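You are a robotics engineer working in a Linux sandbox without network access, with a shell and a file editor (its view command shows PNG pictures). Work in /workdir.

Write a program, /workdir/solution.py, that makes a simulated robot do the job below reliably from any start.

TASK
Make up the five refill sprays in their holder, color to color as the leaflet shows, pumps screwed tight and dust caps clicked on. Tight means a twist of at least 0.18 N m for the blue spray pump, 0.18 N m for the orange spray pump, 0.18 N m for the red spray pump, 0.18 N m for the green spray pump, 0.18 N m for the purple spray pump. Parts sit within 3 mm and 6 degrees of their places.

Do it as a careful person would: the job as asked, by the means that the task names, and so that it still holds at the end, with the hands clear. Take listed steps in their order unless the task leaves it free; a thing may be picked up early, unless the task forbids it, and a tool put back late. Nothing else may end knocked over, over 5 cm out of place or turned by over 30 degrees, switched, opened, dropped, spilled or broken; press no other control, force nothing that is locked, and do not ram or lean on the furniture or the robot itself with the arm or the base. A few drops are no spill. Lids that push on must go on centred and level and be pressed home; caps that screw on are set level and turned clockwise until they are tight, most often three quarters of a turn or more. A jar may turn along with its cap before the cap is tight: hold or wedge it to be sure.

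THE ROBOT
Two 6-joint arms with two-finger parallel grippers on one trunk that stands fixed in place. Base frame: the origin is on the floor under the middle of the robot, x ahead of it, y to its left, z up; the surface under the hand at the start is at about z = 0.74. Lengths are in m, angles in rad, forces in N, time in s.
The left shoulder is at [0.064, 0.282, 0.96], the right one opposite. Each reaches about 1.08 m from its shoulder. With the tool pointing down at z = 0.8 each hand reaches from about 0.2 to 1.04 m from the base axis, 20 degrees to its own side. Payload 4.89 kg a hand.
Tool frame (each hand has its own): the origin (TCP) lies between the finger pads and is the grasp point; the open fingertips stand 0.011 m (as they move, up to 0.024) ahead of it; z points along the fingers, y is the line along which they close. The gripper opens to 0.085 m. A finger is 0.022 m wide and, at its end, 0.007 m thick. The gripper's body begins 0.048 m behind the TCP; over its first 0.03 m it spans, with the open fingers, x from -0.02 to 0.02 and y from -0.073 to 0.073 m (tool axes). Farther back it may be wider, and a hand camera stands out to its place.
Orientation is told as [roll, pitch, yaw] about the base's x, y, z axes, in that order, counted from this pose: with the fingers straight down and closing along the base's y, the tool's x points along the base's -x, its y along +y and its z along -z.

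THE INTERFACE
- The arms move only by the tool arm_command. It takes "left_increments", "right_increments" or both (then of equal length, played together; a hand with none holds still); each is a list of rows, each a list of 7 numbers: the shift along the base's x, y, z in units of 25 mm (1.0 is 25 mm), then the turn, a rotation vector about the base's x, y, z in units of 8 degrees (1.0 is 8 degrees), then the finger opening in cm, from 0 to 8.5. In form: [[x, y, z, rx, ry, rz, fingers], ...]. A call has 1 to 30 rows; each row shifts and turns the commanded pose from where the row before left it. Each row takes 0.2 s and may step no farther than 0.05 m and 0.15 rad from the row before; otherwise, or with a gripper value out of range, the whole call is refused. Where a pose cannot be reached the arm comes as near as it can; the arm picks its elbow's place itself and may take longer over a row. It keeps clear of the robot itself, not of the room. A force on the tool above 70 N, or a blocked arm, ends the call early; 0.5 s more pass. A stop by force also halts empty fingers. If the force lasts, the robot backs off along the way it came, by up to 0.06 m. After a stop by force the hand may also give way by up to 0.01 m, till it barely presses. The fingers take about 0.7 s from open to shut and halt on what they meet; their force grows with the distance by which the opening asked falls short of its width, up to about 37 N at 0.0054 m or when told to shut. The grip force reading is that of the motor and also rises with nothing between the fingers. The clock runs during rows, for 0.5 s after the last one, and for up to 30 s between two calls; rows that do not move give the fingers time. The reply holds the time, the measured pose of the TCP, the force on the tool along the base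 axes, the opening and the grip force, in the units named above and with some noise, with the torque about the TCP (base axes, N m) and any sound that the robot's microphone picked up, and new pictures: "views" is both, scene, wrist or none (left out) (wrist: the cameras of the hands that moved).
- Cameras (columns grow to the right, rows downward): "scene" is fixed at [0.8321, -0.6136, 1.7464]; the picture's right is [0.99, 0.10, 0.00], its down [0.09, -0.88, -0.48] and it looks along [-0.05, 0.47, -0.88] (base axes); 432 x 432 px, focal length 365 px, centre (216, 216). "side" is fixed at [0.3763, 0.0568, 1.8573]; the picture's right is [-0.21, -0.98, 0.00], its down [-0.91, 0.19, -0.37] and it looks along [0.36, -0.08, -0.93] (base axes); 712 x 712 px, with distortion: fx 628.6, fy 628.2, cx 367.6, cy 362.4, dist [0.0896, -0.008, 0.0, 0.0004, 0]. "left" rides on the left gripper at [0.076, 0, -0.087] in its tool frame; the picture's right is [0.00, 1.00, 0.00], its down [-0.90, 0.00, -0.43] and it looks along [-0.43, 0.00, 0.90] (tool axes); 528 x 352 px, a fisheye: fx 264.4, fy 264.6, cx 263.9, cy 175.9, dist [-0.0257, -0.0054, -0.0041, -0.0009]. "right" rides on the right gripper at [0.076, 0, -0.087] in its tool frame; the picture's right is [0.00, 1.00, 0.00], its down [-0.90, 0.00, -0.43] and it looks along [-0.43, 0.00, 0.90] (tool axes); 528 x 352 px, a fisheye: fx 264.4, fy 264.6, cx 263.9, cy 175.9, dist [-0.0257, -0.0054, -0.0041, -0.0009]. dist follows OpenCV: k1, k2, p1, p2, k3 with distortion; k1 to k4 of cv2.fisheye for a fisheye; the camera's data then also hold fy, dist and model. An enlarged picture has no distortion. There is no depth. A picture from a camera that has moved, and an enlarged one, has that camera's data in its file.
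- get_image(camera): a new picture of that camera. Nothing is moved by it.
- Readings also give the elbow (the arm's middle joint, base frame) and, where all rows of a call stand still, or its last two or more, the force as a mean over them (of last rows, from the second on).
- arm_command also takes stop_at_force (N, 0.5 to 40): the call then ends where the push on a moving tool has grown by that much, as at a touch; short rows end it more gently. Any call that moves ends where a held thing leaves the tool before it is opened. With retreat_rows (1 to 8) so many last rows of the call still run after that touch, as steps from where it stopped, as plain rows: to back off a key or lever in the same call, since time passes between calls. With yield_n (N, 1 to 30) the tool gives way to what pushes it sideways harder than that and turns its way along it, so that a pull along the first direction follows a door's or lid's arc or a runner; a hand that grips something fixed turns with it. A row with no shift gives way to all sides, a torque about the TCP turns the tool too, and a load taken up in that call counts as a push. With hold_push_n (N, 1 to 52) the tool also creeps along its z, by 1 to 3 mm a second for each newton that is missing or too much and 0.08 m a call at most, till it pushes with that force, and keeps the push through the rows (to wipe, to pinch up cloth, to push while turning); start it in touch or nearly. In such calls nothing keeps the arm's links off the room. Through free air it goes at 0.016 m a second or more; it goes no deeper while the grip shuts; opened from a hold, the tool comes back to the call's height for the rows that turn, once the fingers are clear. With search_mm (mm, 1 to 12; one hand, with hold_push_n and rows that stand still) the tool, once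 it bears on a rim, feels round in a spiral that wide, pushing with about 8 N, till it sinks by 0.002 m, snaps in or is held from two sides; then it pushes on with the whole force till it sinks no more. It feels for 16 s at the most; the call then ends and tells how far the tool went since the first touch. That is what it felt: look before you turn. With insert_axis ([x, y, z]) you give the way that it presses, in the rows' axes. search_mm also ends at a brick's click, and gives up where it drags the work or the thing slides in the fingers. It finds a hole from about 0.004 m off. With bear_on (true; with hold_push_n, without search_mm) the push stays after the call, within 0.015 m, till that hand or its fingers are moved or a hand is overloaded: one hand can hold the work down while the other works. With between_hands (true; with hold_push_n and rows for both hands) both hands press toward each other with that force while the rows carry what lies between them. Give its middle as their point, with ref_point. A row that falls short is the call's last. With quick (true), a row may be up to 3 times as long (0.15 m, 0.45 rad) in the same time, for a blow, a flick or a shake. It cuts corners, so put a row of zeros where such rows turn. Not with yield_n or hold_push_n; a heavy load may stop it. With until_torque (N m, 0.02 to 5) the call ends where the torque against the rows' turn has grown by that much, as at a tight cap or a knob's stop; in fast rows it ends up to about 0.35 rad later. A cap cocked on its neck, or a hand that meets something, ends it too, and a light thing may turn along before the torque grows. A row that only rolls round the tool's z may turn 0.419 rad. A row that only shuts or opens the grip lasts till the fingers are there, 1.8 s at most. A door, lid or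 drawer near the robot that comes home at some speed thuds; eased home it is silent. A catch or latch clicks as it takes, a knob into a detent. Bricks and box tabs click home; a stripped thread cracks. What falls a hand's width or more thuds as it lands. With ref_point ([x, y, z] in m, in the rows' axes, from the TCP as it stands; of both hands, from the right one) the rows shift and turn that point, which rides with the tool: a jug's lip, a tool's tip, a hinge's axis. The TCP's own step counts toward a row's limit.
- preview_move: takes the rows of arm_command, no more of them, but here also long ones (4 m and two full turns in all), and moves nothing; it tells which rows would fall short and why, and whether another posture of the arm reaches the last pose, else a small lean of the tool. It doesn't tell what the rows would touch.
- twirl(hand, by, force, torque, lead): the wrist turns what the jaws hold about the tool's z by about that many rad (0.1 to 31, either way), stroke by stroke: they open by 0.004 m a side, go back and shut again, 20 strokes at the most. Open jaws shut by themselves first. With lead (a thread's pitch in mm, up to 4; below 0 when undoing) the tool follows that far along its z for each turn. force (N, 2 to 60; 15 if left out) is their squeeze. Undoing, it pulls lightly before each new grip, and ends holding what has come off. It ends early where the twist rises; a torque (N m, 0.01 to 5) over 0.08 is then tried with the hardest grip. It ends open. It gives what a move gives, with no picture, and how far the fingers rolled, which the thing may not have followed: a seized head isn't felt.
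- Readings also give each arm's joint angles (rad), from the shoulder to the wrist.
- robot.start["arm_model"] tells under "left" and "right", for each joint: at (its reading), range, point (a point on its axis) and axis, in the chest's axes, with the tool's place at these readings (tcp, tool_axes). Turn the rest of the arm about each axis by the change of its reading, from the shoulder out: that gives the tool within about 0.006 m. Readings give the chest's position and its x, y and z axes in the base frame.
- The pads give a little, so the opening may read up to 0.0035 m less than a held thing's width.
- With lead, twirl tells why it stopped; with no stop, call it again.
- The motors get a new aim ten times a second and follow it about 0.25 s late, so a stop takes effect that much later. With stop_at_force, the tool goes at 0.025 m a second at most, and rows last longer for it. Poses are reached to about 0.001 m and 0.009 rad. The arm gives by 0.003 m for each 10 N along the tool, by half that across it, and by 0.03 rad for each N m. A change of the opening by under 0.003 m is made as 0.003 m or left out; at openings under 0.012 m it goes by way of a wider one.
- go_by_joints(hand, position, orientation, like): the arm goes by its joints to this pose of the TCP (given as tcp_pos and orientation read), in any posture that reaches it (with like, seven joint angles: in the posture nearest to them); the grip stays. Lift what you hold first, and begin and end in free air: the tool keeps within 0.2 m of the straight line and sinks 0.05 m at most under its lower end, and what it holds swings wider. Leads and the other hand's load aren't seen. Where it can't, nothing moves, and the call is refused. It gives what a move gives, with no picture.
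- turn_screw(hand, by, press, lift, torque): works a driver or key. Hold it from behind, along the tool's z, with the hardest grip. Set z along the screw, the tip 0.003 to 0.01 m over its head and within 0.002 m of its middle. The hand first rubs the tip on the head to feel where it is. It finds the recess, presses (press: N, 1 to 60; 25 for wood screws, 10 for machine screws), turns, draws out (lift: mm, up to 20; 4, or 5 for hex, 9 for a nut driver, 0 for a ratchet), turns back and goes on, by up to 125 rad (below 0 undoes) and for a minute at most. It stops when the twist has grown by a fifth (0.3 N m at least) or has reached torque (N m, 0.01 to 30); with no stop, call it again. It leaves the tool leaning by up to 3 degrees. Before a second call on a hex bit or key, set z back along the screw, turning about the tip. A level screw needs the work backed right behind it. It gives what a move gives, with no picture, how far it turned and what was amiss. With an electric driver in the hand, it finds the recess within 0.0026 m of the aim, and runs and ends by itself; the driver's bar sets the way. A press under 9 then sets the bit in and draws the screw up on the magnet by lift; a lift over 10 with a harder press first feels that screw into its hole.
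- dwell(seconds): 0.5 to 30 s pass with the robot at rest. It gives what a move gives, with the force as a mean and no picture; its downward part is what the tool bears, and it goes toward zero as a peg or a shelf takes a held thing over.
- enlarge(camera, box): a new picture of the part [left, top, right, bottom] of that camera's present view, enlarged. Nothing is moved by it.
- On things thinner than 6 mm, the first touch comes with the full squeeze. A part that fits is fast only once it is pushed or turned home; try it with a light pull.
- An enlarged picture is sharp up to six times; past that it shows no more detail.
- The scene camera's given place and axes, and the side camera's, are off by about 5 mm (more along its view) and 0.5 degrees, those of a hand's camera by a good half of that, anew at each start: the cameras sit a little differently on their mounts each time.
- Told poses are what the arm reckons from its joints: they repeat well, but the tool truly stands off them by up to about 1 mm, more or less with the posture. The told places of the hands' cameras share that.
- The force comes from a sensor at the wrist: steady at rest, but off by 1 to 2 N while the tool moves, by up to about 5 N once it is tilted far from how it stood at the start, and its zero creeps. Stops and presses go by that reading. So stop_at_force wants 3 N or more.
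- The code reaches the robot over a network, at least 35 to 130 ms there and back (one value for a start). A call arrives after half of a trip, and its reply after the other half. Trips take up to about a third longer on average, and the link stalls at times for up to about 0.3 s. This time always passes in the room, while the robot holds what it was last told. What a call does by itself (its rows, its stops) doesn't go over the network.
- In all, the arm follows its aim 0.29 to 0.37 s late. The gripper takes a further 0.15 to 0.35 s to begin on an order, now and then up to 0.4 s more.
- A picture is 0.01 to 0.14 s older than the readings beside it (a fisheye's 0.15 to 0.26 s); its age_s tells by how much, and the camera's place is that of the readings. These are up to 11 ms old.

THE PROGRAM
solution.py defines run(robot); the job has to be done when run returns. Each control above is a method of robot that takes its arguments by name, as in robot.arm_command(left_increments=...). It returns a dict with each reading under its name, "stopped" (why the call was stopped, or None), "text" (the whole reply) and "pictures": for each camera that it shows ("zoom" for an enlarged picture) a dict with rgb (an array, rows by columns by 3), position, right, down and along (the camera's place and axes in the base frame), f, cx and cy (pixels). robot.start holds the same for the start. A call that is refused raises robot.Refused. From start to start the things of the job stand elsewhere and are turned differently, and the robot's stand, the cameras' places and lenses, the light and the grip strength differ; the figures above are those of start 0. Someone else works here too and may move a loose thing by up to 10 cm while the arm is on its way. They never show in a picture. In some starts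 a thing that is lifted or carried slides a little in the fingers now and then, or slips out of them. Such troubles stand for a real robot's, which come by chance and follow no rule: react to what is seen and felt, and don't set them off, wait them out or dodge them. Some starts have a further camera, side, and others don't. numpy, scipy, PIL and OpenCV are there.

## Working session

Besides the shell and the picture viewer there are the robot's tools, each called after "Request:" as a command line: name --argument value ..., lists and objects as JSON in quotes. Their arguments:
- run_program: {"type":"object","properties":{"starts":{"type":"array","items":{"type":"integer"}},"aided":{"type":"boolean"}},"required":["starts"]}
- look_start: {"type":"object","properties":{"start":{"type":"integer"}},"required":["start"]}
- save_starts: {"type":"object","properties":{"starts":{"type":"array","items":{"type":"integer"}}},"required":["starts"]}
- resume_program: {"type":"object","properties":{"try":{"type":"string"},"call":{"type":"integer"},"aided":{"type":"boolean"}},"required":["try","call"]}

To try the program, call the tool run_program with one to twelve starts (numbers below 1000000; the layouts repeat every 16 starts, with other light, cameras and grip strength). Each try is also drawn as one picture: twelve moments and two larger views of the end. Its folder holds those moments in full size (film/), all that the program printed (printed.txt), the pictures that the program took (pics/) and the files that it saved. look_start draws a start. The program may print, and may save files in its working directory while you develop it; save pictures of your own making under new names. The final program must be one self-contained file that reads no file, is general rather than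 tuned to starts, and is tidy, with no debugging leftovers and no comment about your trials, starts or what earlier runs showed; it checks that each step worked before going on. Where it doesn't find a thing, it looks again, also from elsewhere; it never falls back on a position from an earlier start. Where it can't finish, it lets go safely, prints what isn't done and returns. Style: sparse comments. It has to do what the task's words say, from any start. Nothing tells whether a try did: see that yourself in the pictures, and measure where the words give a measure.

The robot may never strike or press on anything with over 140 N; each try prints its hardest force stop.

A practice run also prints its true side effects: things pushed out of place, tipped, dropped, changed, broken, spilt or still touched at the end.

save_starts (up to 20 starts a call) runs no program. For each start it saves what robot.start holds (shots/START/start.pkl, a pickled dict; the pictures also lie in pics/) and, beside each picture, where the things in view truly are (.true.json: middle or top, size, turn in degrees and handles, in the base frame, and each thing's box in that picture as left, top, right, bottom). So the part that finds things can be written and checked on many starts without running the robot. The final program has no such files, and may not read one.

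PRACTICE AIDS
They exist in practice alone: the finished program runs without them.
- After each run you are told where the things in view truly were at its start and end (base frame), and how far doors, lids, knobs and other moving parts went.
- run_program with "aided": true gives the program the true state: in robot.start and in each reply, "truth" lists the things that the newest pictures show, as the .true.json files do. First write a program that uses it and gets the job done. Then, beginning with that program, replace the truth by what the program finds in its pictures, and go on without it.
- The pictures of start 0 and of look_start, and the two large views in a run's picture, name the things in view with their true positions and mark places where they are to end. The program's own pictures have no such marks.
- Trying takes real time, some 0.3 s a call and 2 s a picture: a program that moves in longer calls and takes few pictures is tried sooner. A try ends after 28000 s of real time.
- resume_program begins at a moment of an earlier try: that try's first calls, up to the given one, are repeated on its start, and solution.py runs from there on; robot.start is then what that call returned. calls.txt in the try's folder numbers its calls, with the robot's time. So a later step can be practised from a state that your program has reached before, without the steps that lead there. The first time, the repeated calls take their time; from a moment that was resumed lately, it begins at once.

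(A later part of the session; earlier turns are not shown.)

```bash
cd /workdir; head -c 29000 src/80_job.py
```

```text
# ---------------------------------------------------------------- the job

# Where the hands stand to see the whole table: x, y and a lean to the left.
SURVEY = {"left": ((0.52, 0.48, 0.1), (0.8, 0.48, 0.1), (0.8, 0.2, 0), (0.52, 0.2, 0)),
          "right": ((0.52, -0.28, -0.3), (0.8, -0.28, -0.3), (0.8, -0.06, 0), (0.52, -0.06, 0))}
WHOLE_VIEW, NEAR_VIEW = (94, 40, 434, 220), (144, 0, 382, 230)
TWIST = 0.25


class Job:
    def __init__(self, robot):
        self.robot = robot
        self.arms = {hand: Arm(robot, hand) for hand in SIDES}
        self.world = World()
        self.planner = Planner(self.world)
        self.held = None
        self.holder_moved = False

    # ---- getting about

    def go(self, arm, T):
        """Take the hand, and what it holds, to a pose by a clear route."""
        held = self.held if self.held and self.held.hand == arm.hand else None
        space = self.planner.space(arm.hand, [held.part] if held else [])
        route = space.route(arm.T, T, *((held.width, held.load) if held else (max(arm.opening, arm.width),)))
        if not route:
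            raise Trouble(f"the {arm.hand} arm has no clear route")
        arm.move(route, 0.03 if held else 0.04)

    def park(self, arm):
        if arm.off(PARKED[arm.hand]) > 0.01:
            self.go(arm, PARKED[arm.hand])

    def use(self, hand):
        """One arm works while the other is parked."""
        self.park(self.arms["left" if hand == "right" else "right"])
        return self.arms[hand]

    def arm_for(self, point):
        """The arm on the side of a point; near the middle, the one that is at work."""
        working = sum(SIDES[hand] * (arm.off(PARKED[hand]) > 0.01) for hand, arm in self.arms.items())
        return self.use("left" if point[1] + 0.04 * working > 0 else "right")

    # ---- looking

    def survey(self, shift=(0, 0, 0)):
        """Pictures of the whole table from high up."""
        views = []
        for hand, stands in SURVEY.items():
            arm = self.use(hand) if self.world.trays else self.arms[hand]
            for i, (x, y, lean) in enumerate(stands):
                T = shifted(pose((x, y, 1.12), lean * X) @ TOOL_DOWN, shift)
                while not in_reach(hand, T):
                    T = shifted(T, -0.005 * X)
                if self.world.trays and i == 0:
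                    self.go(arm, T)
                else:
                    arm.move([T])
                views.append(arm.look(WHOLE_VIEW))
            arm.move([PARKED[hand]])
            balance(arm.camera, views[-len(stands):])
        return views

    def calibrate(self, arm):
        """Learn how the hand's camera sits from views of the holder on all sides; gives the holder's pose."""
        world, views = self.world, []
        space = Space(arm.hand, world.solids() + world.walls() + box((0, -1, 0), (2, 1, TABLE + 0.1)))
        for lean, yaw, distance in ((0, 0, 0.3), (0, -1.3, 0.19), (0.6, 0, 0.22), (0, 1.3, 0.19)):
            turn = pose(turn=yaw * UP) @ pose(turn=-lean * Y) @ TOOL_DOWN
            for nearer in (0, 0.05, 0.1, 0.15):
                point = world.holder[:3, 3] + nearer * unit((-1, SIDES[arm.hand], 0))
                T = shifted(turn, point - apply(turn, arm.camera.told[:3, 3] + distance * SIGHT))
                route = in_reach(arm.hand, T) and space.room(T, arm.opening) > 0.01 and space.route(arm.T, T, arm.opening)
                if route:
                    arm.move(route)
                    views.append(arm.look(NEAR_VIEW))
                    break
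        arm.move(space.route(arm.T, PARKED[arm.hand], arm.opening) or [shifted(arm.T, 0.1 * UP), PARKED[arm.hand]])
        T, quality = calibrate(arm.camera, views, SHAPES["holder"], world.holder)
        dbg("calibrated", arm.hand, quality, T[:3, 3], len(views))  # dbg
        if quality < 0.7:
            arm.camera.error = np.eye(4)
            raise Trouble("the holder is not where it was seen")
        return T

    def agree(self, holders):
        """Give each arm the bias that makes both see the holder in the same place."""
        mean = np.mean(holders, 0)
        self.world.holder = frame([*mean[:2, 3], HOLDER_TOP], UP, mean[:3, 0])
        for arm, T in zip(self.arms.values(), holders):
            arm.camera.bias += (T - self.world.holder)[:3, 3]
            arm.read(arm.reply)

    def get_to_know(self):
        """Find the table, the holder, the trays and the parts."""
        world = self.world
        for arm in self.arms.values():
            arm.move([shifted(arm.T, max(1.12 - arm.T[2, 3], 0) * UP), PARKED[arm.hand]])
        for shift in ((0, 0, 0), (0.04, 0.03, 0.03), (-0.05, -0.03, 0.05), (0.02, 0, -0.03)):
            try:
                views = self.survey(shift)
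                world.holder, support = find_holder(views)
                if support < 0.25:
                    continue
                world.table = find_table(views)
                world.leaflet = find_leaflet(views, world.table)[0]
                self.agree([self.calibrate(arm) for arm in self.arms.values()])
                trays = find_trays(views, world.table)
                dbg("room", world.table.ravel(), world.holder[:3, 3], [(T[:3, 3], round(float(support), 2)) for T, _, support in trays])  # dbg
                if min(support for _, _, support in trays) > 0.35:
                    world.trays = [tray[:2] for tray in trays]
                    world.discover(views)
                    dbg_parts(world)  # dbg
                    return
            except Trouble as trouble:
                print(trouble)
        raise Trouble("the holder and the trays were not found")

    def close_up(self, arm, point, targets, without=(), count=2, distance=0.22):
        """Views of a place from different sides."""
        views = []
        for _ in range(count):
            route = self.planner.viewpoint(arm, point, targets, [view.eye for view in views], without, distance)
            if route:
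                arm.move(route)
                views.append(arm.look_at(point, distance - 0.125))
        if not views:
            raise Trouble(f"the {arm.hand} camera cannot get a view")
        return views

    def inspect(self, arm, part):
        """Look closely at a loose part and at what lies around it."""
        point = part.middle
        views = self.close_up(arm, point, apply(part.T, part.shape.points[::5]), [part], 2 + (part.failures > 0))
        self.world.update(views, point)
        dbg_parts(self.world, point)  # dbg
        if part.T is None or norm(part.middle - point) > 0.02:
            raise Trouble(f"the {part} is not where it was")

    def look_around(self, point, distance):
        around = point + distance * lattice((-0.15, 0, 0.15), (-0.15, 0, 0.15), 0)
        self.world.update(self.close_up(self.arm_for(point), point, around, (), 3, distance), point)

    def look_everywhere(self):
        world = self.world
        views = self.survey(RANDOM.uniform(-0.03, 0.03, 3))
        holder, support = find_holder(views)
        if support > 0.3 and apart(holder, world.holder) > 0.006:
            world.move_holder(holder)
        self.holder_moved = False
        world.update(views, world.holder[:3, 3])

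    def search(self, part):
        """Look for a lost part: around its last place, over the whole table, then in all nooks."""
        world = self.world
        if part.last is not None:
            self.look_around(np.array([*part.last[:2], TABLE + 0.02]), 0.28)
            over_seat = norm((part.last - world.seat(part)[:3, 3])[:2]) < 0.02
            if part.T is None and over_seat and self.feel_seated(part):
                return
        if part.T is None:
            self.look_everywhere()
        nooks = [apply(T, (0.019, y, 0.018)) for T, _ in world.trays for y in (-0.05, 0.05)]
        nooks += [apply(world.holder, (x, 0, 0)) for x in (-0.1, 0.1)]
        for point in sorted(nooks, key=lambda point: 0 if part.last is None else norm(point - part.last)):
            if part.T is None:
                self.look_around(point, 0.22)
        dbg_parts(world, part.last)  # dbg
        if part.T is None:
            raise Trouble(f"the {part} was not found")

    def sight_seat(self, colour, views, hidden=Solids(), without=()):
        """Measure where the holder stands, and the bottle of this colour in it; gives whether either showed."""
        world, bottle = self.world, self.world.parts[colour, "bottle"]
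        others = join(part.solids for part in world.known(without)) + hidden
        showing = sum(len(visible_edges(view, SHAPES["holder"], world.holder, others)[0]) for view in views) > 30
        T, support = fit(SHAPES["holder"], world.holder, views, others, (0.005, 0.003, 0.002, 0.001, 0.0007),
                         (0.003, 0.003, 0.0007, 0.001, 0.001, 0.02) if showing else (0.0005,) * 3 + (0.001,) * 3)
        dbg("holder", (T - world.holder)[:3, 3] * 1000, rotation_between(world.holder, T), support, showing)  # dbg
        if support > 0.45:
            world.move_holder(T)
        elif showing:
            self.holder_moved = True
            raise Trouble("the holder is not where it was")
        return (bottle.seated and self.sight_bottle(bottle, views, hidden, without)) or showing

    def sight_bottle(self, bottle, views, hidden, without):
        others = self.world.solids([bottle, *without]).grown(-0.0005) + hidden
        T, support = fit(bottle.shape, bottle.T, views, others, (0.002, 0.001, 0.0007),
                         (0.0006, 0.0006, 0.0001, 0.002, 0.002, 0.02))
        dbg("bottle", (T - bottle.T)[:3, 3] * 1000, support)  # dbg
        if support > 0.4:
            bottle.T = T
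        return support > 0.4

    # ---- taking and letting go

    def follow(self, part, views):
        """Refine a part's pose with the views from the way in."""
        T, score, shown = self.world.judge(part, part.T, views, (0.004, 0.002, 0.001, 0.0007), 0.001)
        dbg("follow", part, (T - part.T)[:3, 3] * 1000, score, shown)  # dbg
        if shown > 0.35 * len(views):
            if score < 0.45:
                part.T = None
                raise Trouble(f"the {part} is not where it was")
            part.T = T if abs(T[2, 2]) < 0.997 else frame(T[:3, 3], np.sign(T[2, 2]) * UP, T[:3, 0])

    def take(self, grip):
        arm, part = self.use(grip.hand), grip.part
        planned, before = part.T @ grip.G, part.middle
        part.missed.append(planned)
        arm.opening = min(arm.opening, grip.opening)
        self.go(arm, grip.start)
        arm.set_fingers(grip.opening)
        views = [arm.look_at(part.middle, 0.04)]
        self.follow(part, views)
        correction = (part.middle - before) * (1, 1, 0.5)
        try:
            arm.move([shifted(planned, correction)], 0.01, stop_at_force=5)
            views.append(arm.look_at(part.middle, 0.035))
            self.follow(part, views)
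            arm.set_fingers(0)
            if not max(grip.width - 0.005, 0.0015) < arm.width < grip.width + (0.003 if grip.firm else 0.006):
                raise Trouble(f"the fingers did not close on the {part} as they should")
        except Trouble:
            arm.set_fingers(max(grip.opening, arm.width + 0.005))
            arm.move([grip.start], 0.01)
            raise
        grip.shut(arm.T, arm.width)
        self.held = grip
        if len(grip.lift) > 1:
            arm.move([shifted(T, correction) for T in grip.lift], 0.005, stop_at_force=10)
        else:
            arm.move([shifted(grip.lift[0], correction)], 0.015)
        part.missed.pop()

    def held_points(self, arm):
        return apply(arm.T, self.held.load)

    def feel_in_hand(self, arm, view):
        """Correct the grip by where a view shows the held part."""
        grip, part = self.held, self.held.part
        if not grip.holds(arm.width):
            raise Trouble(f"the {part} has slipped in the fingers")
        expected = arm.T @ inverse(grip.G)
        T, support = fit(part.shape, expected, [view], Solids(), (0.008, 0.005, 0.003, 0.002, 0.001, 0.0007),
                         (0.003, 0.0003, 0.003, 0.005, 0.12, 0.005), part.colour, arm.T)
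        loose = T  # dbg
        ends = np.outer((-1, 1), HALF_LENGTHS[part.kind] * UP)
        slid = norm(view.project(apply(T, ends)) - view.project(apply(expected, ends))).max() / view.scale(T[:3, 3])
        if slid < 0.001:
            T, support = fit(part.shape, expected, [view], Solids(), (0.0015, 0.001, 0.0007),
                             (0.0004, 0.0003, 0.0004, 0.003, 0.008, 0.003), axes=arm.T)
        dbg_hand(arm, part, expected, loose, T, slid, support)  # dbg
        if support > 0.3:
            grip.G = inverse(T) @ arm.T

    def let_go(self, arm, T):
        """Open the fingers on a part that now rests at T, if that is known, and draw back."""
        grip, self.held = self.held, None
        grip.part.T = T
        space = self.planner.space(arm.hand, [grip.part, *self.world.stack(grip.part.colour)])
        arm.set_fingers(max(grip.width + 0.009, arm.width + 0.006, 0.014))
        back = space.way_in(arm.T, arm.opening, -0.003)[0]
        arm.move([shifted(arm.T, -0.055 * arm.T[:3, 2]) if back is None else back], 0.012)

    def set_aside(self):
        """Put the held part down on the open table."""
        grip = self.held
        arm, part = self.arms[grip.hand], grip.part
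        self.feel_in_hand(arm, arm.look_at(self.held_points(arm), 0.012))
        T = self.planner.staging(grip)
        T = self.planner.aside(grip) if T is None else T
        if T is None:
            raise Trouble(f"there is no room to put the {part} down")
        self.go(arm, shifted(T @ grip.G, 0.035 * UP))
        self.feel_in_hand(arm, arm.look_at(self.held_points(arm), 0.012))
        tool = T @ grip.G
        arm.move([shifted(tool, 0.02 * UP)], 0.01, stop_at_force=5)
        near = shifted(tool, 0.006 * UP)
        arm.play(arm.steps(arm.T, near, 0.005) + arm.steps(near, shifted(tool, -0.003 * UP), 0.001), stop_at_force=3)
        self.let_go(arm, T)

    def abandon(self):
        """Let go of a part whose place in the fingers is not known, as low down as it can be brought."""
        arm, part = self.arms[self.held.hand], self.held.part
        try:
            if arm.width > 0.0015:
                self.go(arm, shifted(arm.T, (self.planner.spots(part)[0] - arm.T[:3, 3]) * (1, 1, 0)))
        except Trouble as trouble:
            print(trouble)
        try:
            if arm.width > 0.0015:
                arm.lower(TABLE + 0.02, 3, 0.003)
        finally:
            part.T = arm.T @ inverse(self.held.G)
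            self.let_go(arm, None)

    # ---- putting together

    def insert(self):
        """Put the held part in its seat."""
        grip = self.held
        arm, part, world = self.arms[grip.hand], grip.part, self.world
        target = self.planner.fitting(grip, near=joints(arm.hand, arm.T)[0][5])
        if target is None:
            raise Trouble(f"there is no room to fit the {part}")
        turn, entry = inverse(world.seat(part)) @ target, ENTRIES[part.kind]
        rest = THREAD_LENGTH if part.kind == "pump" else 0

        def over(height):
            return shifted(world.seat(part) @ turn @ grip.G, height * UP)

        def hidden():
            return part.shape.solids.at(arm.T @ inverse(grip.G)).grown(0.001)

        self.go(arm, over(entry + 0.025))
        self.feel_in_hand(arm, arm.look_at(self.held_points(arm), 0.015))
        mouth = apply(world.holder, POCKETS[part.colour] + np.outer((0, SEATS[part.kind]), UP))
        if not self.sight_seat(part.colour, [arm.look_at(mouth, 0.075)], hidden(), [part]):
            self.sight_seat(part.colour, [arm.look(NEAR_VIEW)], hidden(), [part])
        arm.move([over(entry + 0.007)], 0.01)
        points = self.held_points(arm)
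        view = arm.look_at(np.vstack([points, points.mean(0) - (HALF_LENGTHS[part.kind] + 0.025) * UP]), 0.02)
        self.feel_in_hand(arm, view)
        if part.kind != "bottle":
            self.sight_bottle(world.parts[part.colour, "bottle"], [view], hidden(), [part])
        arm.align(over(entry + 0.004))
        heights = [*np.arange(entry + 0.0025, entry - 0.005, -0.0015), *np.arange(entry - 0.008, rest + 0.004, -0.005),
                   *np.arange(rest + 0.003, rest - 0.0045, -0.001)]
        start, arm.heard = arm.T @ inverse(over(entry + 0.004)), ""
        arm.play([start @ over(height) for height in heights], stop_at_force=5)
        dbg("down", part, "short by", (arm.T - over(rest))[:3, 3] * 1000)  # dbg
        if (arm.T - over(rest))[2, 3] > 0.004:
            arm.play([arm.T] * 2, hold_push_n=6, search_mm=4, insert_axis=[0, 0, -1])
            arm.lower(over(rest - 0.003)[2, 3], 5, 0.002)
            dbg("searched", part, "short by", (arm.T - over(rest))[:3, 3] * 1000)  # dbg
        if (arm.T - over(rest))[2, 3] > 0.004 and "snap" not in arm.heard:
            arm.move([shifted(arm.T, (over(entry + 0.025) - arm.T)[2, 3] * UP)], 0.01)
            raise Trouble(f"the {part} did not go in")
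        if part.kind == "cap":
            arm.lower(arm.T[2, 3] - 0.012, 16)
        part.seated, part.turned = True, 0.0
        self.let_go(arm, world.seat(part) @ turn @ pose(rest * UP))
        height = self.check(arm, part, rest)
        part.done = height < 0.003 and (part.kind in ("bottle", "pod") or "snap" in arm.heard)

    def see_seated(self, part, views, height, closely):
        """The height of a part over its seat, if the views show it standing there."""
        world = self.world
        expected, others = shifted(world.seat(part), height * UP), world.solids([part]).grown(-0.0005)
        expected[:3, :3] = part.T[:3, :3]
        T, support = fit(part.shape, expected, views, others, (0.003, 0.002, 0.001, 0.0007),
                         (0.003, 0.003, 0.003, 0.05, 0.05, 0.05) if closely else (0.0007, 0.0007, 0.001, 0.01, 0.01, 0.02))
        match = agreement(part.shape, T, part.colour, views, others, world.painted(part.colour, [part]))[0]
        off = (T - expected)[:3, 3]
        dbg("check", part, off * 1000, np.degrees(tilt(T[:3, 2])), support, match)  # dbg
        if support > 0.45 and match > 0.6 and norm(off) < (0.003 if closely else 0.0015) and tilt(T[:3, 2]) < 0.08:
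            part.T = shifted(T, -off[2] * UP)
            return height + off[2]
        return None

    def check(self, arm, part, height=0.0):
        """Make sure that a part stands in its seat, and give its height over it; if not, it is loose again."""
        found = self.see_seated(part, [arm.look_at(part.middle, 0.05)], height, False)
        if found is not None:
            return found
        views = self.close_up(arm, part.middle, apply(part.T, part.shape.body), [part])
        self.sight_seat(part.colour, views)
        for guess in dict.fromkeys([height, *PLAY[part.kind]]):
            found = self.see_seated(part, views, guess, True)
            if found is not None:
                return found
        part.T, part.seated, part.done = None, False, False
        self.world.discover(views)
        if part.T is None or norm((part.T - self.world.seat(part))[:3, 3]) < 0.012:
            if self.feel_seated(part):
                return (part.T - self.world.seat(part))[2, 3]
        raise Trouble(f"the {part} does not sit as it should")

    def feel_top(self, part, force):
        """Push down on a part's seat with the fingertips; gives how far over its place the part's top is met."""
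        seat = self.world.seat(part)
        opening, top = (0.022, 0.031) if part.kind == "pump" else (0, HALF_LENGTHS[part.kind])
        hand, T = self.planner.overhead(part, self.arms)
        arm = self.use(hand)
        T[:3, 3] = apply(seat, (top + fingertip(opening)) * UP)
        arm.opening = min(arm.opening, 0.045)
        self.go(arm, shifted(T, 0.055 * UP))
        arm.set_fingers(opening)
        arm.heard = ""
        if not arm.lower(T[2, 3] + 0.012, 3, 0.003):
            arm.lower(T[2, 3] - 0.005 - force / 3000, force)
        height = (arm.T - T)[2, 3]
        dbg("felt", part, height * 1000)  # dbg
        arm.move([shifted(T, 0.055 * UP)], 0.012)
        arm.set_fingers(0.045)
        return arm, height

    def feel_seated(self, part):
        """Find out by touch whether a part is in its seat."""
        height = self.feel_top(part, 3)[1]
        if -0.002 < height < max(PLAY[part.kind]) + 0.0025:
            part.T, part.seated = shifted(self.world.seat(part), height * UP * (part.kind in ("pump", "cap"))), True
            part.done = part.kind in ("bottle", "pod")
        return part.seated

    def press(self, cap):
        """Push a cap home with shut fingers."""
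        arm, height = self.feel_top(cap, 22)
        home = "snap" in arm.heard or height < 0.001
        self.check(arm, cap)
        if not home:
            raise Trouble(f"the {cap} did not click on")
        cap.done = True

    def tighten(self, pump):
        """Screw a pump down till the twist is reached; one that jams on the way is screwed off again."""
        hand, T = self.planner.overhead(pump, self.arms)
        arm, seat = self.use(hand), self.world.seat(pump)
        T[:3, 3] = apply(seat, (0.032 + np.clip((pump.T - seat)[2, 3], 0, THREAD_LENGTH)) * UP)
        arm.opening = min(arm.opening, 0.045)
        self.go(arm, shifted(T, 0.05 * UP))
        arm.set_fingers(0.045)
        self.sight_seat(pump.colour, [arm.look_at(pump.middle, 0.075)])
        T[:2, 3] = self.world.seat(pump)[:2, 3]
        arm.align(shifted(T, 0.03 * UP))
        try:
            arm.move([T], 0.01, stop_at_force=5)
            arm.set_fingers(0)
            if abs(arm.width - WIDTHS["pump"]) > 0.003:
                pump.T, pump.seated = None, False
                raise Trouble(f"the {pump} is not on its bottle")
            stopped = None
            while not stopped and pump.turned < 35:
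                stopped = arm.call(self.robot.twirl, hand=hand, by=6.3, force=30, torque=TWIST, lead=1000 * THREAD_PITCH)
                pump.turned += max(abs(arm.reply["fingers rolled"]), 0.1)
            if pump.jammed:
                arm.call(self.robot.twirl, hand=hand, by=-pump.turned - 3, force=40, lead=-1000 * THREAD_PITCH)
        finally:
            arm.set_fingers(0.045)
            arm.move([shifted(arm.T, 0.055 * UP)], 0.012)
        if pump.jammed:
            pump.T, pump.seated, pump.jammed = shifted(seat, THREAD_LENGTH * UP), False, False
            raise Trouble(f"the {pump} has to be set on anew")
        pump.T = self.world.seat(pump)
        height = self.check(arm, pump)
        pump.T = shifted(pump.T, height * UP - (pump.T - self.world.seat(pump))[2, 3] * UP)
        pump.done = "torque asked" in str(stopped) and (height < 0.003 or pump.turned > 17)
        if not pump.done:
            pump.jammed = height > 0.003 and pump.failures % 2 == 1
            pump.turned = min(pump.turned, 20)
            raise Trouble(f"the {pump} is not screwed tight")

    # ---- the whole

    def advance(self, part):
        """Take one part a step nearer to done."""
        if self.holder_moved:
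            self.look_everywhere()
        if part.T is None and not part.seated:
            self.search(part)
        if part.seated:
            if not part.done:
                (self.tighten if part.kind == "pump" else self.press)(part)
            return
        arm = self.arm_for((2 * part.T[:3, 3] + self.world.seat(part)[:3, 3]) / 3)
        self.inspect(arm, part)
        grip, aside = self.planner.pick(part)
        if grip.hand != arm.hand or grip.part is not part:
            self.inspect(self.use(grip.hand), grip.part)
            grip, aside = self.planner.pick(part)
        dbg("grip", grip.part, grip.hand, "aside", aside, "slant", np.degrees(grip.slant), "width", grip.width, len(grip.lift))  # dbg
        self.take(grip)
        (self.set_aside if aside else self.insert)()

    def recover(self):
        """After a trouble, free the hand of what it holds."""
        for step in (self.set_aside, self.abandon):
            try:
                if self.held:
                    self.arms[self.held.hand].set_fingers(0)
                    step()
            except Trouble as trouble:
                print(trouble)

    def work_on(self, kind):
        parts = self.world.parts
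        for _ in range(50):
            ready = [parts[colour, kind] for colour in COLOURS
                     if all(parts[colour, below].done for below in KINDS[:KINDS.index(kind)])]
            waiting = [part for part in ready if not part.done and part.failures < 9]
            if not waiting:
                return
            part = min(waiting, key=lambda part: (part.failures // 3, not part.seated, part.T is None and part.last is None))
            dbg("=====", part, part.failures)  # dbg
            try:
                self.advance(part)
            except Trouble as trouble:
                print(trouble)
                part.failures += 1
                self.recover()

    def work(self):
        self.get_to_know()
        for kind in KINDS:
            self.work_on(kind)
        for arm in self.arms.values():
            self.park(arm)


def run(robot):
    dbg_start(robot)  # dbg
    job = Job(robot)
    dbg_job(job)  # dbg
    try:
        job.work()
    except Trouble as trouble:
        print(trouble)
    dbg_end(job)  # dbg
    undone = [str(part) for part in job.world.parts.values() if not part.done]
    print("Not done: " + ", ".join(undone) if undone else "All five sprays are made up.")
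```

```bash
cd /workdir; export OMP_NUM_THREADS=1 OPENBLAS_NUM_THREADS=1; nproc; free -g | head -2; cat dev/load.py; cat dev/show.py; cat dev/pumps.py; cat dev/build.py; ls dev; ls runs/015_start10 | head -20
```

```text
1
               total        used        free      shared  buff/cache   available
Mem:               3           0           3           0           0           3
import glob,sys
sys.path.insert(0,'/workdir/dev')
from u import *
for _f in (lambda F:F[:1]+['/workdir/dev/dbg.py']+F[1:])(sorted(glob.glob('/workdir/src/*.py'))): exec(compile(open(_f).read(),_f,'exec'))
def P4(pr):
    T=np.eye(4); T[:3,3]=pr[0]; T[:3,:3]=pr[1]; return T
def cams(s):
    st=start(s); out={}
    for h in SIDES:
        T=np.eye(4); T[:3,:3]=Rotation.from_euler('xyz',st[h+'_orientation']).as_matrix(); T=T@TOOL_DOWN; T[:3,3]=st[h+'_tcp_pos']
        out[h]=Camera(st['pictures'][h],T)
    return out
def mkview(e,C):
    T=P4(e['pose']); v=View(e,C[e['hand']],fingers(e['w']).grown(.002).at(T)); v.hand=e['hand']; v.tag=e['tag']; v.tool=T; return v
def overlay(view,items,k=1,others=Solids()):
    im=cv2.resize(view.rgb,None,fx=k,fy=k,interpolation=cv2.INTER_CUBIC)
    for shape,T in items:
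        idx,px,n=visible_edges(view,shape,T,others)
        for p in px:
            q=(p+.5)*k-.5
            cv2.circle(im,(int(round(q[0]*8)),int(round(q[1]*8))),8,(255,255,0),-1,cv2.LINE_AA,3)
    return im
def wire(im,view,S,k=1,col=(255,0,255)):
    for T,sz in zip(S.T,S.size):
        if sz[3]<1:
            a=np.linspace(0,2*np.pi,17); ring=np.stack([np.clip(np.cos(a)*sz[3],-sz[0],sz[0]),np.clip(np.sin(a)*sz[3],-sz[1],sz[1]),0*a],1)
        else: ring=np.array([[-1,-1,0],[1,-1,0],[1,1,0],[-1,1,0],[-1,-1,0]])*sz[:3]
        W=[apply(T,ring+s*sz[2]*UP) for s in(-1,1)]
        if min(((w-view.eye)@view.T[:3,2]).min() for w in W)<.01: continue
        A,B=[np.clip(((view.project(w)+.5)*k-.5),-9e3,9e3).round().astype(np.int32) for w in W]
        cv2.polylines(im,[A,B],False,col,1)
        for i in range(0,len(A)-1,max(1,len(A)//4)): cv2.line(im,tuple(map(int,A[i])),tuple(map(int,B[i])),col,1)
    return im

print=_bi.print
def views_of(run):
    out=[]
    with open(glob.glob('/workdir/runs/%s/views.pkl'%run)[0],'rb') as f:
        while True:
            try: e=pickle.load(f)
            except Exception: break
            out.append(e)
    return out
def state_world(d):
    W=World(); W.table=d['table']; W.holder=d['holder']; W.leaflet=d['leaflet']; W.trays=[(a,Solids(b,c)) for a,b,c in d['trays']]
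    for k,T in d['parts'].items():
        p=W.parts[k]; p.T=T; p.seated,p.done,p.failures,p.score=d['flags'][k]
    return W
def state_view(e,d=None):
    d=d or e['state']; C=Camera.__new__(Camera); C.told,C.error,C.gains,C.bias=(*d['cams'][e['hand']],np.zeros(3))[:4]
    e['rgb']=cv2.imdecode(np.frombuffer(e['jpg'],np.uint8),1); T=P4(e['pose']); v=View(e,C,fingers(e['w']).grown(.0015).at(T)); v.tool=T; v.tag=e['tag']; v.n=e['n']; return v
from load import *
run=sys.argv[1]; ns=eval(sys.argv[2]); size=int(sys.argv[3]) if len(sys.argv)>3 else 420; ov=len(sys.argv)<=4
ims=[]
for e in views_of(run):
    if e['n'] in ns:
        v=state_view(e); W=state_world(e['state']); k=size/v.size[0]
        items=[(p.shape,p.T) for p in W.known()] if ov else []
        if e['state']['held'] and ov:
            key,h,G,w=e['state']['held']; items=[(p.shape,p.T) for p in W.known([W.parts[key]])]+[(W.parts[key].shape,v.tool@inverse(G))]
        im=overlay(v,items,k); cv2.putText(im,'%d %s'%(e['n'],e['tag']),(4,14),0,.45,(255,255,255),1); ims.append(im)
save("a",grid(ims,max(1,1300//size)))
import sys,glob,re,os
kind=sys.argv[2] if len(sys.argv)>2 else 'pump'
for d in sorted(glob.glob('/workdir/runs/%s_start*'%sys.argv[1]),key=lambda d:int(d.split('start')[1])):
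    L=open(d+'/dbg.txt').read().splitlines()
    for i,l in enumerate(L):
        if re.search(r'\] down \w+ '+kind,l):
            j=max(k for k in range(i) if '] grip ' in L[k]); g=L[j].split()
            H=[re.search(r'final (\[.*\]) (\S+)deg slid \S+ (\S+)',x).groups() for x in L[j:i] if 'inhand' in x]
            B=[x.split('bottle ')[1] for x in L[j:i] if '] bottle' in x]
            s=[x.split('short by ')[1] for x in L[i+1:i+4] if 'searched' in x]
            z=float(re.findall(r'[-\d.]+',l.split('short by')[1])[2])
            if z>float(sys.argv[3] if len(sys.argv)>3 else -99):
              print(d.split('start')[1],l.split()[0][1:],g[3][:3],g[5][0],'sl%.0f'%float(g[9]),' '.join('%s%s/%s'%(re.sub(' +',' ',a),b,c[:4]) for a,b,c in H),'B',[b.split()[-1][:4] for b in B],'z',z,*s)
import glob,sys,re
mode=sys.argv[1] if len(sys.argv)>1 else 'dev'
F=sorted(glob.glob('/workdir/src/*.py')); src=[open(f).read() for f in F]
if mode=='final':
    s=''.join(l for l in ''.join(src).splitlines(True) if not l.rstrip().endswith('# dbg'))
else:
    s=src[0]+open('/workdir/dev/dbg.py').read()+''.join(src[1:])
    if mode!='dev': s+=open('/workdir/dev/'+mode).read()
open('/workdir/solution.py','w').write(s); compile(s,'solution.py','exec'); print(len(s.splitlines()),'lines')
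build.py
c1.py
dbg.py
dims.py
dims2.py
dims3.py
ed.py
lib0.py
lib1.py
lib2.py
load.py
look1.py
p1.py
p2.py
p3.py
pumps.py
r1.py
r2.py
r3.py
r4.py
r5.py
r6.py
r7.py
sh.py
show.py
sum.py
t0.py
t1.py
t2.py
t3.py
t4.py
u.py
w0.pkl
w1.pkl
w10.pkl
w11.pkl
w12.pkl
w13.pkl
w14.pkl
w15.pkl
w2.pkl
w3.pkl
w4.pkl
w5.pkl
w6.pkl
w7.pkl
w8.pkl
w9.pkl
x_hand.py
calls.txt
dbg.txt
film
film.png
moves.txt
pics
printed.txt
solution.py
states.pkl
views.pkl
```

```bash
cd /workdir; export OMP_NUM_THREADS=1 OPENBLAS_NUM_THREADS=1; python dev/pumps.py 015 pump; cat dev/dbg*.py 2>/dev/null | head -120
```

```text
0 317 blu l sl53 [-1.86 0.34 0.62]-0.0/0.90 [-0.11 0.03 0.06]0.1/0.82 B ['0.80', '0.59'] z 0.696
0 374 ora r sl45 [-0.95 -0.1 0.11]0.0/0.92 [-0.09 0.08 0.07]-0.0/0.93 B ['1.00', '1.00'] z 0.017
0 438 red r sl53 [-0.67 -0.01 -0.44]0.5/0.89 [0.08 0.17 0.16]-0.0/0.89 B ['0.94', '0.94'] z 0.485
0 476 gre r sl0 [-0.62 -0.04 0.7 ]1.7/0.69 [ 0.09 0.31 -0.47]-1.4/0.77 B ['0.83', '0.64'] z -0.605
0 534 pur r sl44 [-2.49 0.06 0.1 ]-0.7/0.90 [ 0.09 0.02 -0.03]-0.1/0.89 B ['1.00', '0.99'] z 10.3 [-1.6  4.6  0.6]
1 295 blu l sl53 [ 0.93 -0.17 1.33]-0.2/0.86 [-0.27 -0.38 -0.18]0.0/0.86 B ['0.88', '0.95'] z 0.604
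1 359 ora r sl53 [-0.81 0.04 0.21]0.1/0.90 [-0.04 0.04 0.09]0.0/0.88 B ['0.81', '0.90'] z 0.222
1 421 red l sl54 [ 0.79 -0.23 0.29]-0.1/0.85 [-0.16 -0.36 0.04]0.1/0.85 B ['0.83', '0.89'] z 0.45
1 484 gre r sl54 [-1.17 0.32 -0.23]-0.1/0.86 [-0.05 -0.09 -0.09]-0.0/0.87 B ['0.93', '0.96'] z 0.254
1 523 pur r sl0 [ 0.01 -0.13 0.1 ]0.1/0.78 [-0.14 0.05 -0.07]0.1/0.78 B ['0.83', '0.72'] z -0.181
3 295 blu l sl63 [ 1.69 -0.1 -0.75]0.2/0.75 [-0.02 0.13 -0.03]0.1/0.72 B ['0.89', '0.88'] z 0.479
3 338 ora l sl53 [ 0.84 -0.09 0.6 ]0.0/0.90 [ 0.04 -0.27 -0.07]0.0/0.90 B ['0.87', '0.89'] z 10.2 [-2.2 -0.1  0.2]
3 379 red l sl0 [-0.04 0.26 0.04]0.1/0.60 [0.2 0.59 0.82]-0.2/0.81 B ['0.85', '0.83'] z -0.743
3 418 gre r sl0 [-0.05 -0.12 0.15]0.0/0.81 [-0.15 0.1 -0.06]0.2/0.80 B ['0.87', '0.80'] z -0.125
3 455 pur r sl60 [-0.7 -0.13 0.18]0.5/0.89 [-0.11 0.2 -0.02]-0.0/0.89 B ['0.84', '0.84'] z 9.9 [1.1 5.3 0.5]
4 331 blu l sl38 [-0.3 0.07 -0.05]2.8/0.84 [-0.15 0.28 -0.13]-0.2/0.88 B ['0.84', '0.72'] z 0.369
4 369 ora l sl0 [-0.51 -0.05 0. ]1.4/0.62 [0.05 0.12 0.04]-0.1/0.62 B ['0.90', '0.80'] z -0.066
4 426 red l sl47 [ 2.59 -0.08 -0.13]1.1/0.90 [ 0.58 -0.03 -0.36]3.8/0.86 B ['0.58', '0.65'] z 0.048
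4 492 gre l sl53 [ 1.49 0.05 -0.11]-0.3/0.83 [ 0.65 -0.25 0.3 ]0.1/0.83 B ['0.85', '0.91'] z -0.057
4 532 pur r sl0 [-0.25 -0.14 0.02]-0.1/0.78 [-0.03 -0.1 0.14]0.0/0.76 B ['0.85', '0.66'] z -0.461
5 315 blu l sl53 [ 0.47 0.52 -0.34]0.0/0.88 [-0.14 -0.05 -0.05]0.1/0.89 B ['0.96', '0.97'] z -0.06
5 372 ora l sl53 [0.44 0.29 1.12]-0.1/0.90 [ 0.07 0.2 -0.02]-0.1/0.91 B ['0.88', '0.95'] z 9.6 [ 1.7  1.4 -0.4]
5 430 red l sl53 [0.58 0.48 0.82]-0.1/0.91 [-0.04 0.17 -0.21]-0.0/0.91 B ['0.89', '0.81'] z 10.2 [ 3.6 -0.5 -0.5]
5 471 gre r sl0 [-0.17 -0.27 0.02]0.0/0.67 [0.13 0.22 0.13]-0.0/0.71 B ['0.79', '0.67'] z -0.146
5 509 pur r sl0 [-0.46 0.04 1.05]2.0/0.71 [-0.1 -0.06 -0.79]-1.4/0.76 B ['0.76', '0.62'] z -0.325
6 297 blu l sl55 [-0.63 -0.33 1.4 ]0.5/0.47 [-0.14 -0.28 0.04]0.0/0.89 B ['0.82', '0.64'] z 0.185
6 355 ora l sl53 [0.41 0.42 0.06]-0.1/0.87 [ 0.13 0.02 -0.03]0.1/0.87 B ['0.95', '0.93'] z -0.737
6 394 red l sl0 [-0.18 -0.56 0.11]-0.2/0.81 [-0.86 -0.54 0.23]0.2/0.81 B ['0.87', '0.77'] z -0.333
6 433 gre r sl0 [-0.3 0.16 1.17]1.6/0.71 [ 0.07 0.18 -0.64]-1.4/0.78 B ['0.87', '0.77'] z -0.336
6 489 pur r sl53 [-0.73 0.51 -0.35]0.0/0.86 [-0.24 -0.13 -0.01]0.1/0.88 B ['0.91', '0.91'] z 10.8 [-3.6 -1.1  0.7]
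7 308 blu l sl45 [ 0.22 -0.41 -0.16]-0.3/0.96 [0.17 0.51 0.06]-0.0/0.96 B ['1.00', '1.00'] z 0.439
7 346 ora l sl53 [-0.25 0.49 -0.22]-0.2/0.78 [ 0.12 -0.01 -0.14]-0.1/0.78 B ['0.66', '0.49'] z -0.612
7 404 red r sl53 [-0.17 -0.19 -0.1 ]0.3/0.86 [-0.09 0.35 -0.09]-0.0/0.85 B ['0.85', '0.91'] z 10.5 [-2.6  2.   0.2]
7 445 gre r sl0 [-0.41 -0.01 0.31]1.5/0.75 [0.14 0.09 0.06]-0.1/0.71 B ['0.79', '0.68'] z -0.821
7 528 pur r sl54 [-0.48 -0.34 0.15]0.8/0.83 [0.02 0.19 0.03]-0.1/0.88 B ['0.93', '0.93'] z 10.2 [ 0.4 -2.2 -0.2]
8 317 blu l sl45 [ 0.95 -0.36 0.56]0.3/0.89 [ 0.08 0.11 -0.04]-0.1/0.91 B ['1.00', '1.00'] z 0.304
8 374 ora l sl45 [ 0.14 -0.54 0.1 ]0.1/0.98 [0.08 0.06 0.17]-0.0/0.96 B ['0.93', '1.00'] z 0.201
8 412 red l sl0 [-0.05 -0.51 0.17]-0.1/0.75 [-0.07 -0.09 0.14]0.0/0.79 B ['0.85', '0.74'] z -0.317
8 451 gre r sl0 [-0.28 -0.01 1.28]1.7/0.72 [-0.02 0.04 -0.96]-1.5/0.79 B ['0.83', '0.70'] z 10.1 [ 3.2 -2.7  0.1]
8 510 pur r sl45 [-1.48 0.12 0.24]-0.1/0.90 [-0.01 -0.07 -0.09]-0.0/0.88 B ['0.93', '0.93'] z 0.39
9 359 blu r sl53 [-2.14 -0.07 -0.61]-2.1/0.83 [ 0.02 0.27 -0.04]-0.1/0.84 B ['0.84', '0.88'] z 9.8 [ 0.14  -1.183 -0.224]
9 402 ora l sl53 [ 0.16 -0.13 1.15]2.5/0.91 [ 0.02 -0.22 0.09]-0.0/0.85 B ['0.75', '0.50'] z 68.3 [-1.2 -0.8  9.9]
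9 436 ora l sl53 [2.6 0.15 0.02]-0.4/0.89 [ 0.07 -0.29 0.11]-0.1/0.88 B ['0.89', '0.86'] z 0.115
9 502 red r sl53 [-0.67 0.11 -0.26]0.5/0.86 [-0.06 -0.11 -0.08]-0.0/0.86 B ['0.84', '0.92'] z -0.031
9 555 gre r sl53 [-0.86 0.1 -0.35]-0.2/0.81 [0.12 0.21 0.1 ]-0.1/0.84 B ['0.91', '0.93'] z -0.25
9 617 pur l sl53 [ 2. -0.03 0.5 ]0.0/0.85 [ 0.14 0.1 -0.04]-0.1/0.86 B ['0.82', '0.89'] z -0.412
10 348 blu l sl53 [ 0.16 -0.07 0.25]-0.0/0.83 [-0.28 0.1 -0.06]0.2/0.84 B ['0.86', '0.94'] z 0.208
10 387 ora l sl53 [-0.06 -0.1 -0.15]-0.2/0.77 [ 0.01 -0.04 0.01]-0.1/0.75 B ['0.81', '0.64'] z -0.412
10 425 red l sl0 [-0.13 0.1 0.13]-0.0/0.82 [-0.22 -0.11 0.06]0.0/0.81 B ['0.86', '0.80'] z -0.325
10 483 gre r sl46 [-1.81 -0.06 -1.78]-3.6/0.86 [-0.12 -0.1 0.07]0.0/0.85 B ['0.74', '0.98'] z 10.6 [-4.6  0.5  0.4]
10 547 pur r sl46 [-0.28 -0.03 0.05]0.2/0.86 [-0.18 0.05 0.17]0.0/0.85 B ['0.68', '0.68'] z 0.371
12 299 blu l sl53 [ 0.72 -0.22 -0.3 ]-2.6/0.91 [-0.03 0.02 0.01]0.0/0.89 B ['0.93', '0.87'] z 0.505
12 346 ora r sl46 [-1.4 -0.15 0.46]-0.1/0.93 [ 0.12 -0.11 -0.08]-0.0/0.92 B ['0.60', '0.62'] z 0.12
12 411 red r sl45 [-2.13 -0.24 0.59]-2.0/0.95 [-0.24 -0.07 -0.19]0.1/0.95 B ['0.52', '0.81'] z -0.2
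12 450 gre r sl0 [-0.37 0.31 0.41]0.9/0.81 [-0.11 -0.02 0.02]-0.2/0.81 B ['0.81', '0.71'] z -0.586
12 488 pur r sl0 [-0.26 0.29 -0.02]0.2/0.75 [-0.14 -0.22 0.13]-0.0/0.74 B ['0.87', '0.82'] z -0.42
13 315 blu l sl52 [ 0.81 0.68 -0.11]5.1/0.93 [-0.21 -0.31 -0.17]0.1/0.94 B ['0.98', '1.00'] z -0.711
13 353 ora l sl45 [ 1.17 0.38 -0.1 ]4.4/0.71 [-0.32 0.26 -0.04]-0.1/0.84 B ['0.86', '0.58'] z 70.8 [-0.5  1.1 67.3]
13 388 ora l sl53 [ 0.72 -0.18 0.23]-0.1/0.91 [-0.05 0.13 0.02]0.1/0.93 B ['0.93', '0.93'] z -0.328
13 464 red l sl53 [-1.78 -0.26 2.2 ]-1.3/0.67 [ 2.38 -0.17 -2.04]1.4/0.86 B ['0.89', '0.91'] z -0.328
13 524 gre r sl45 [-3.18 -0.23 1.3 ]-1.9/0.90 [-0.14 -0.06 -0.09]0.0/0.90 B ['0.82', '0.91'] z 10.0 [-2.8 -3.7 -0. ]
13 583 pur r sl45 [-1.46 -0.28 -0.23]-0.5/0.93 [-0.04 -0.24 0.26]0.0/0.93 B ['0.63', '0.93'] z 10.1 [-1.332 -0.988 -0.359]


# dev helpers
import pickle as _pk, builtins as _bi, time as _tm, traceback as _tb
np.set_printoptions(precision=4, suppress=True, linewidth=250)
_D = dict(f=None, n=0, t=0.0, job=None, robot=None, saves=0)
def dbg(*a):
    if _D['f']: _bi.print('[%d %.0fs]' % (_D['n'], _D['t']), *[('%.3f' % x if isinstance(x, float) else np.round(x, 3 if np.abs(x).max(initial=0) < 1.5 else 1) if isinstance(x, np.ndarray) else x) for x in a], file=_D['f'])
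def print(*a): dbg('PRINT', *a); _bi.print(*a)
class _Robot:
    pass
def dbg_start(robot):
    _D['f'] = open('dbg.txt', 'w', buffering=1); _D['moves'] = open('moves.txt', 'w', buffering=1); _D['views'] = open('views.pkl', 'wb'); _D['states'] = open('states.pkl', 'wb'); _D['robot'] = robot
    for name in ('arm_command', 'enlarge', 'get_image', 'twirl', 'dwell', 'preview_move', 'go_by_joints'):
        def wrap(fn, name=name):
            def g(*a, **k):
                _D['n'] += 1; _D['k'] = {q: v for q, v in k.items() if 'incr' not in q}; _D['k']['call'] = name
                return fn(*a, **k)
            return g
        setattr(robot, name, wrap(getattr(robot, name)))
def dbg_job(job): _D['job'] = job
def dbg_read(arm):
    if not _D['f']: return
    r, h = arm.reply, arm.hand; _D['t'] = r['t']
    extra = {k: v for k, v in r.items() if not k.startswith(('left', 'right', 'chest')) and k not in ('t', 'text', 'truth', 'pictures', 'arm_model') and v is not None}
    _bi.print(_D['n'], r['t'], h[0], r[h + '_tcp_pos'], r[h + '_orientation'], 'F', r[h + '_force'], 'M', r[h + '_moment'], 'w', r[h + '_grip_width'], 'q6', r[h + '_joint angles'][-1], _D.get('k'), extra, file=_D['moves'])
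    extra = {k: str(v).replace('the force on the tool changed by as much as was asked', 'touch').split('; the commanded')[0] for k, v in extra.items() if not k.startswith('stopped in')}
    if extra and not str(extra).endswith("touch'}"): dbg('  reply', h[0], r[h + '_tcp_pos'], 'F', r[h + '_force'], 'w', r[h + '_grip_width'], str(extra)[:260])
def _state():
    job = _D['job']; W = job.world
    return dict(n=_D['n'], table=W.table, holder=W.holder, leaflet=W.leaflet, trays=[(a, b.T, b.size) for a, b in W.trays],
                parts={k: p.T for k, p in W.parts.items()}, flags={k: (p.seated, p.done, p.failures, p.score) for k, p in W.parts.items()},
                cams={h: (a.camera.told, a.camera.error, a.camera.gains, a.camera.bias.copy()) for h, a in job.arms.items()},
                held=job.held and ((job.held.part.colour, job.held.part.kind), job.held.hand, job.held.G, job.held.width))
def dbg_view(arm, picture, view):
    if not _D['f']: return
    e = {k: v for k, v in picture.items() if k != 'rgb'}
    e.update(jpg=cv2.imencode('.webp', picture['rgb'], [cv2.IMWRITE_WEBP_QUALITY, 97])[1].tobytes(), hand=arm.hand, pose=(arm.T[:3, 3].copy(), arm.T[:3, :3].copy()), w=arm.width, n=_D['n'], tag=_tb.extract_stack()[-3].name + '/' + _tb.extract_stack()[-4].name, state=_state())
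    _pk.dump(e, _D['views']); _D['views'].flush()
def dbg_parts(world, point=None):
    for p in world.parts.values():
        if p.T is None: (point is None or p.last is not None) and dbg('   LOST', p)
        elif not p.seated and (point is None and p.score < .6 or point is not None and norm(p.middle - point) < .03): dbg('   part', p, p.T[:3, 3], 'axis', p.T[:3, 2].round(2), float(p.score))
def dbg_hand(arm, part, expected, loose, T, slid, support):
    R = arm.T[:3, :3].T
    f = lambda T: '%s %.1fdeg' % ((R @ (T - expected)[:3, 3] * 1000).round(2), np.degrees((R @ rotation_between(expected, T))[1]))
    dbg('inhand', part, 'loose', f(loose), 'final', f(T), 'slid %.2f' % (slid * 1000), float(support))
def dbg_end(job):
    _pk.dump(_state(), _D['states']); _D['states'].flush()
```

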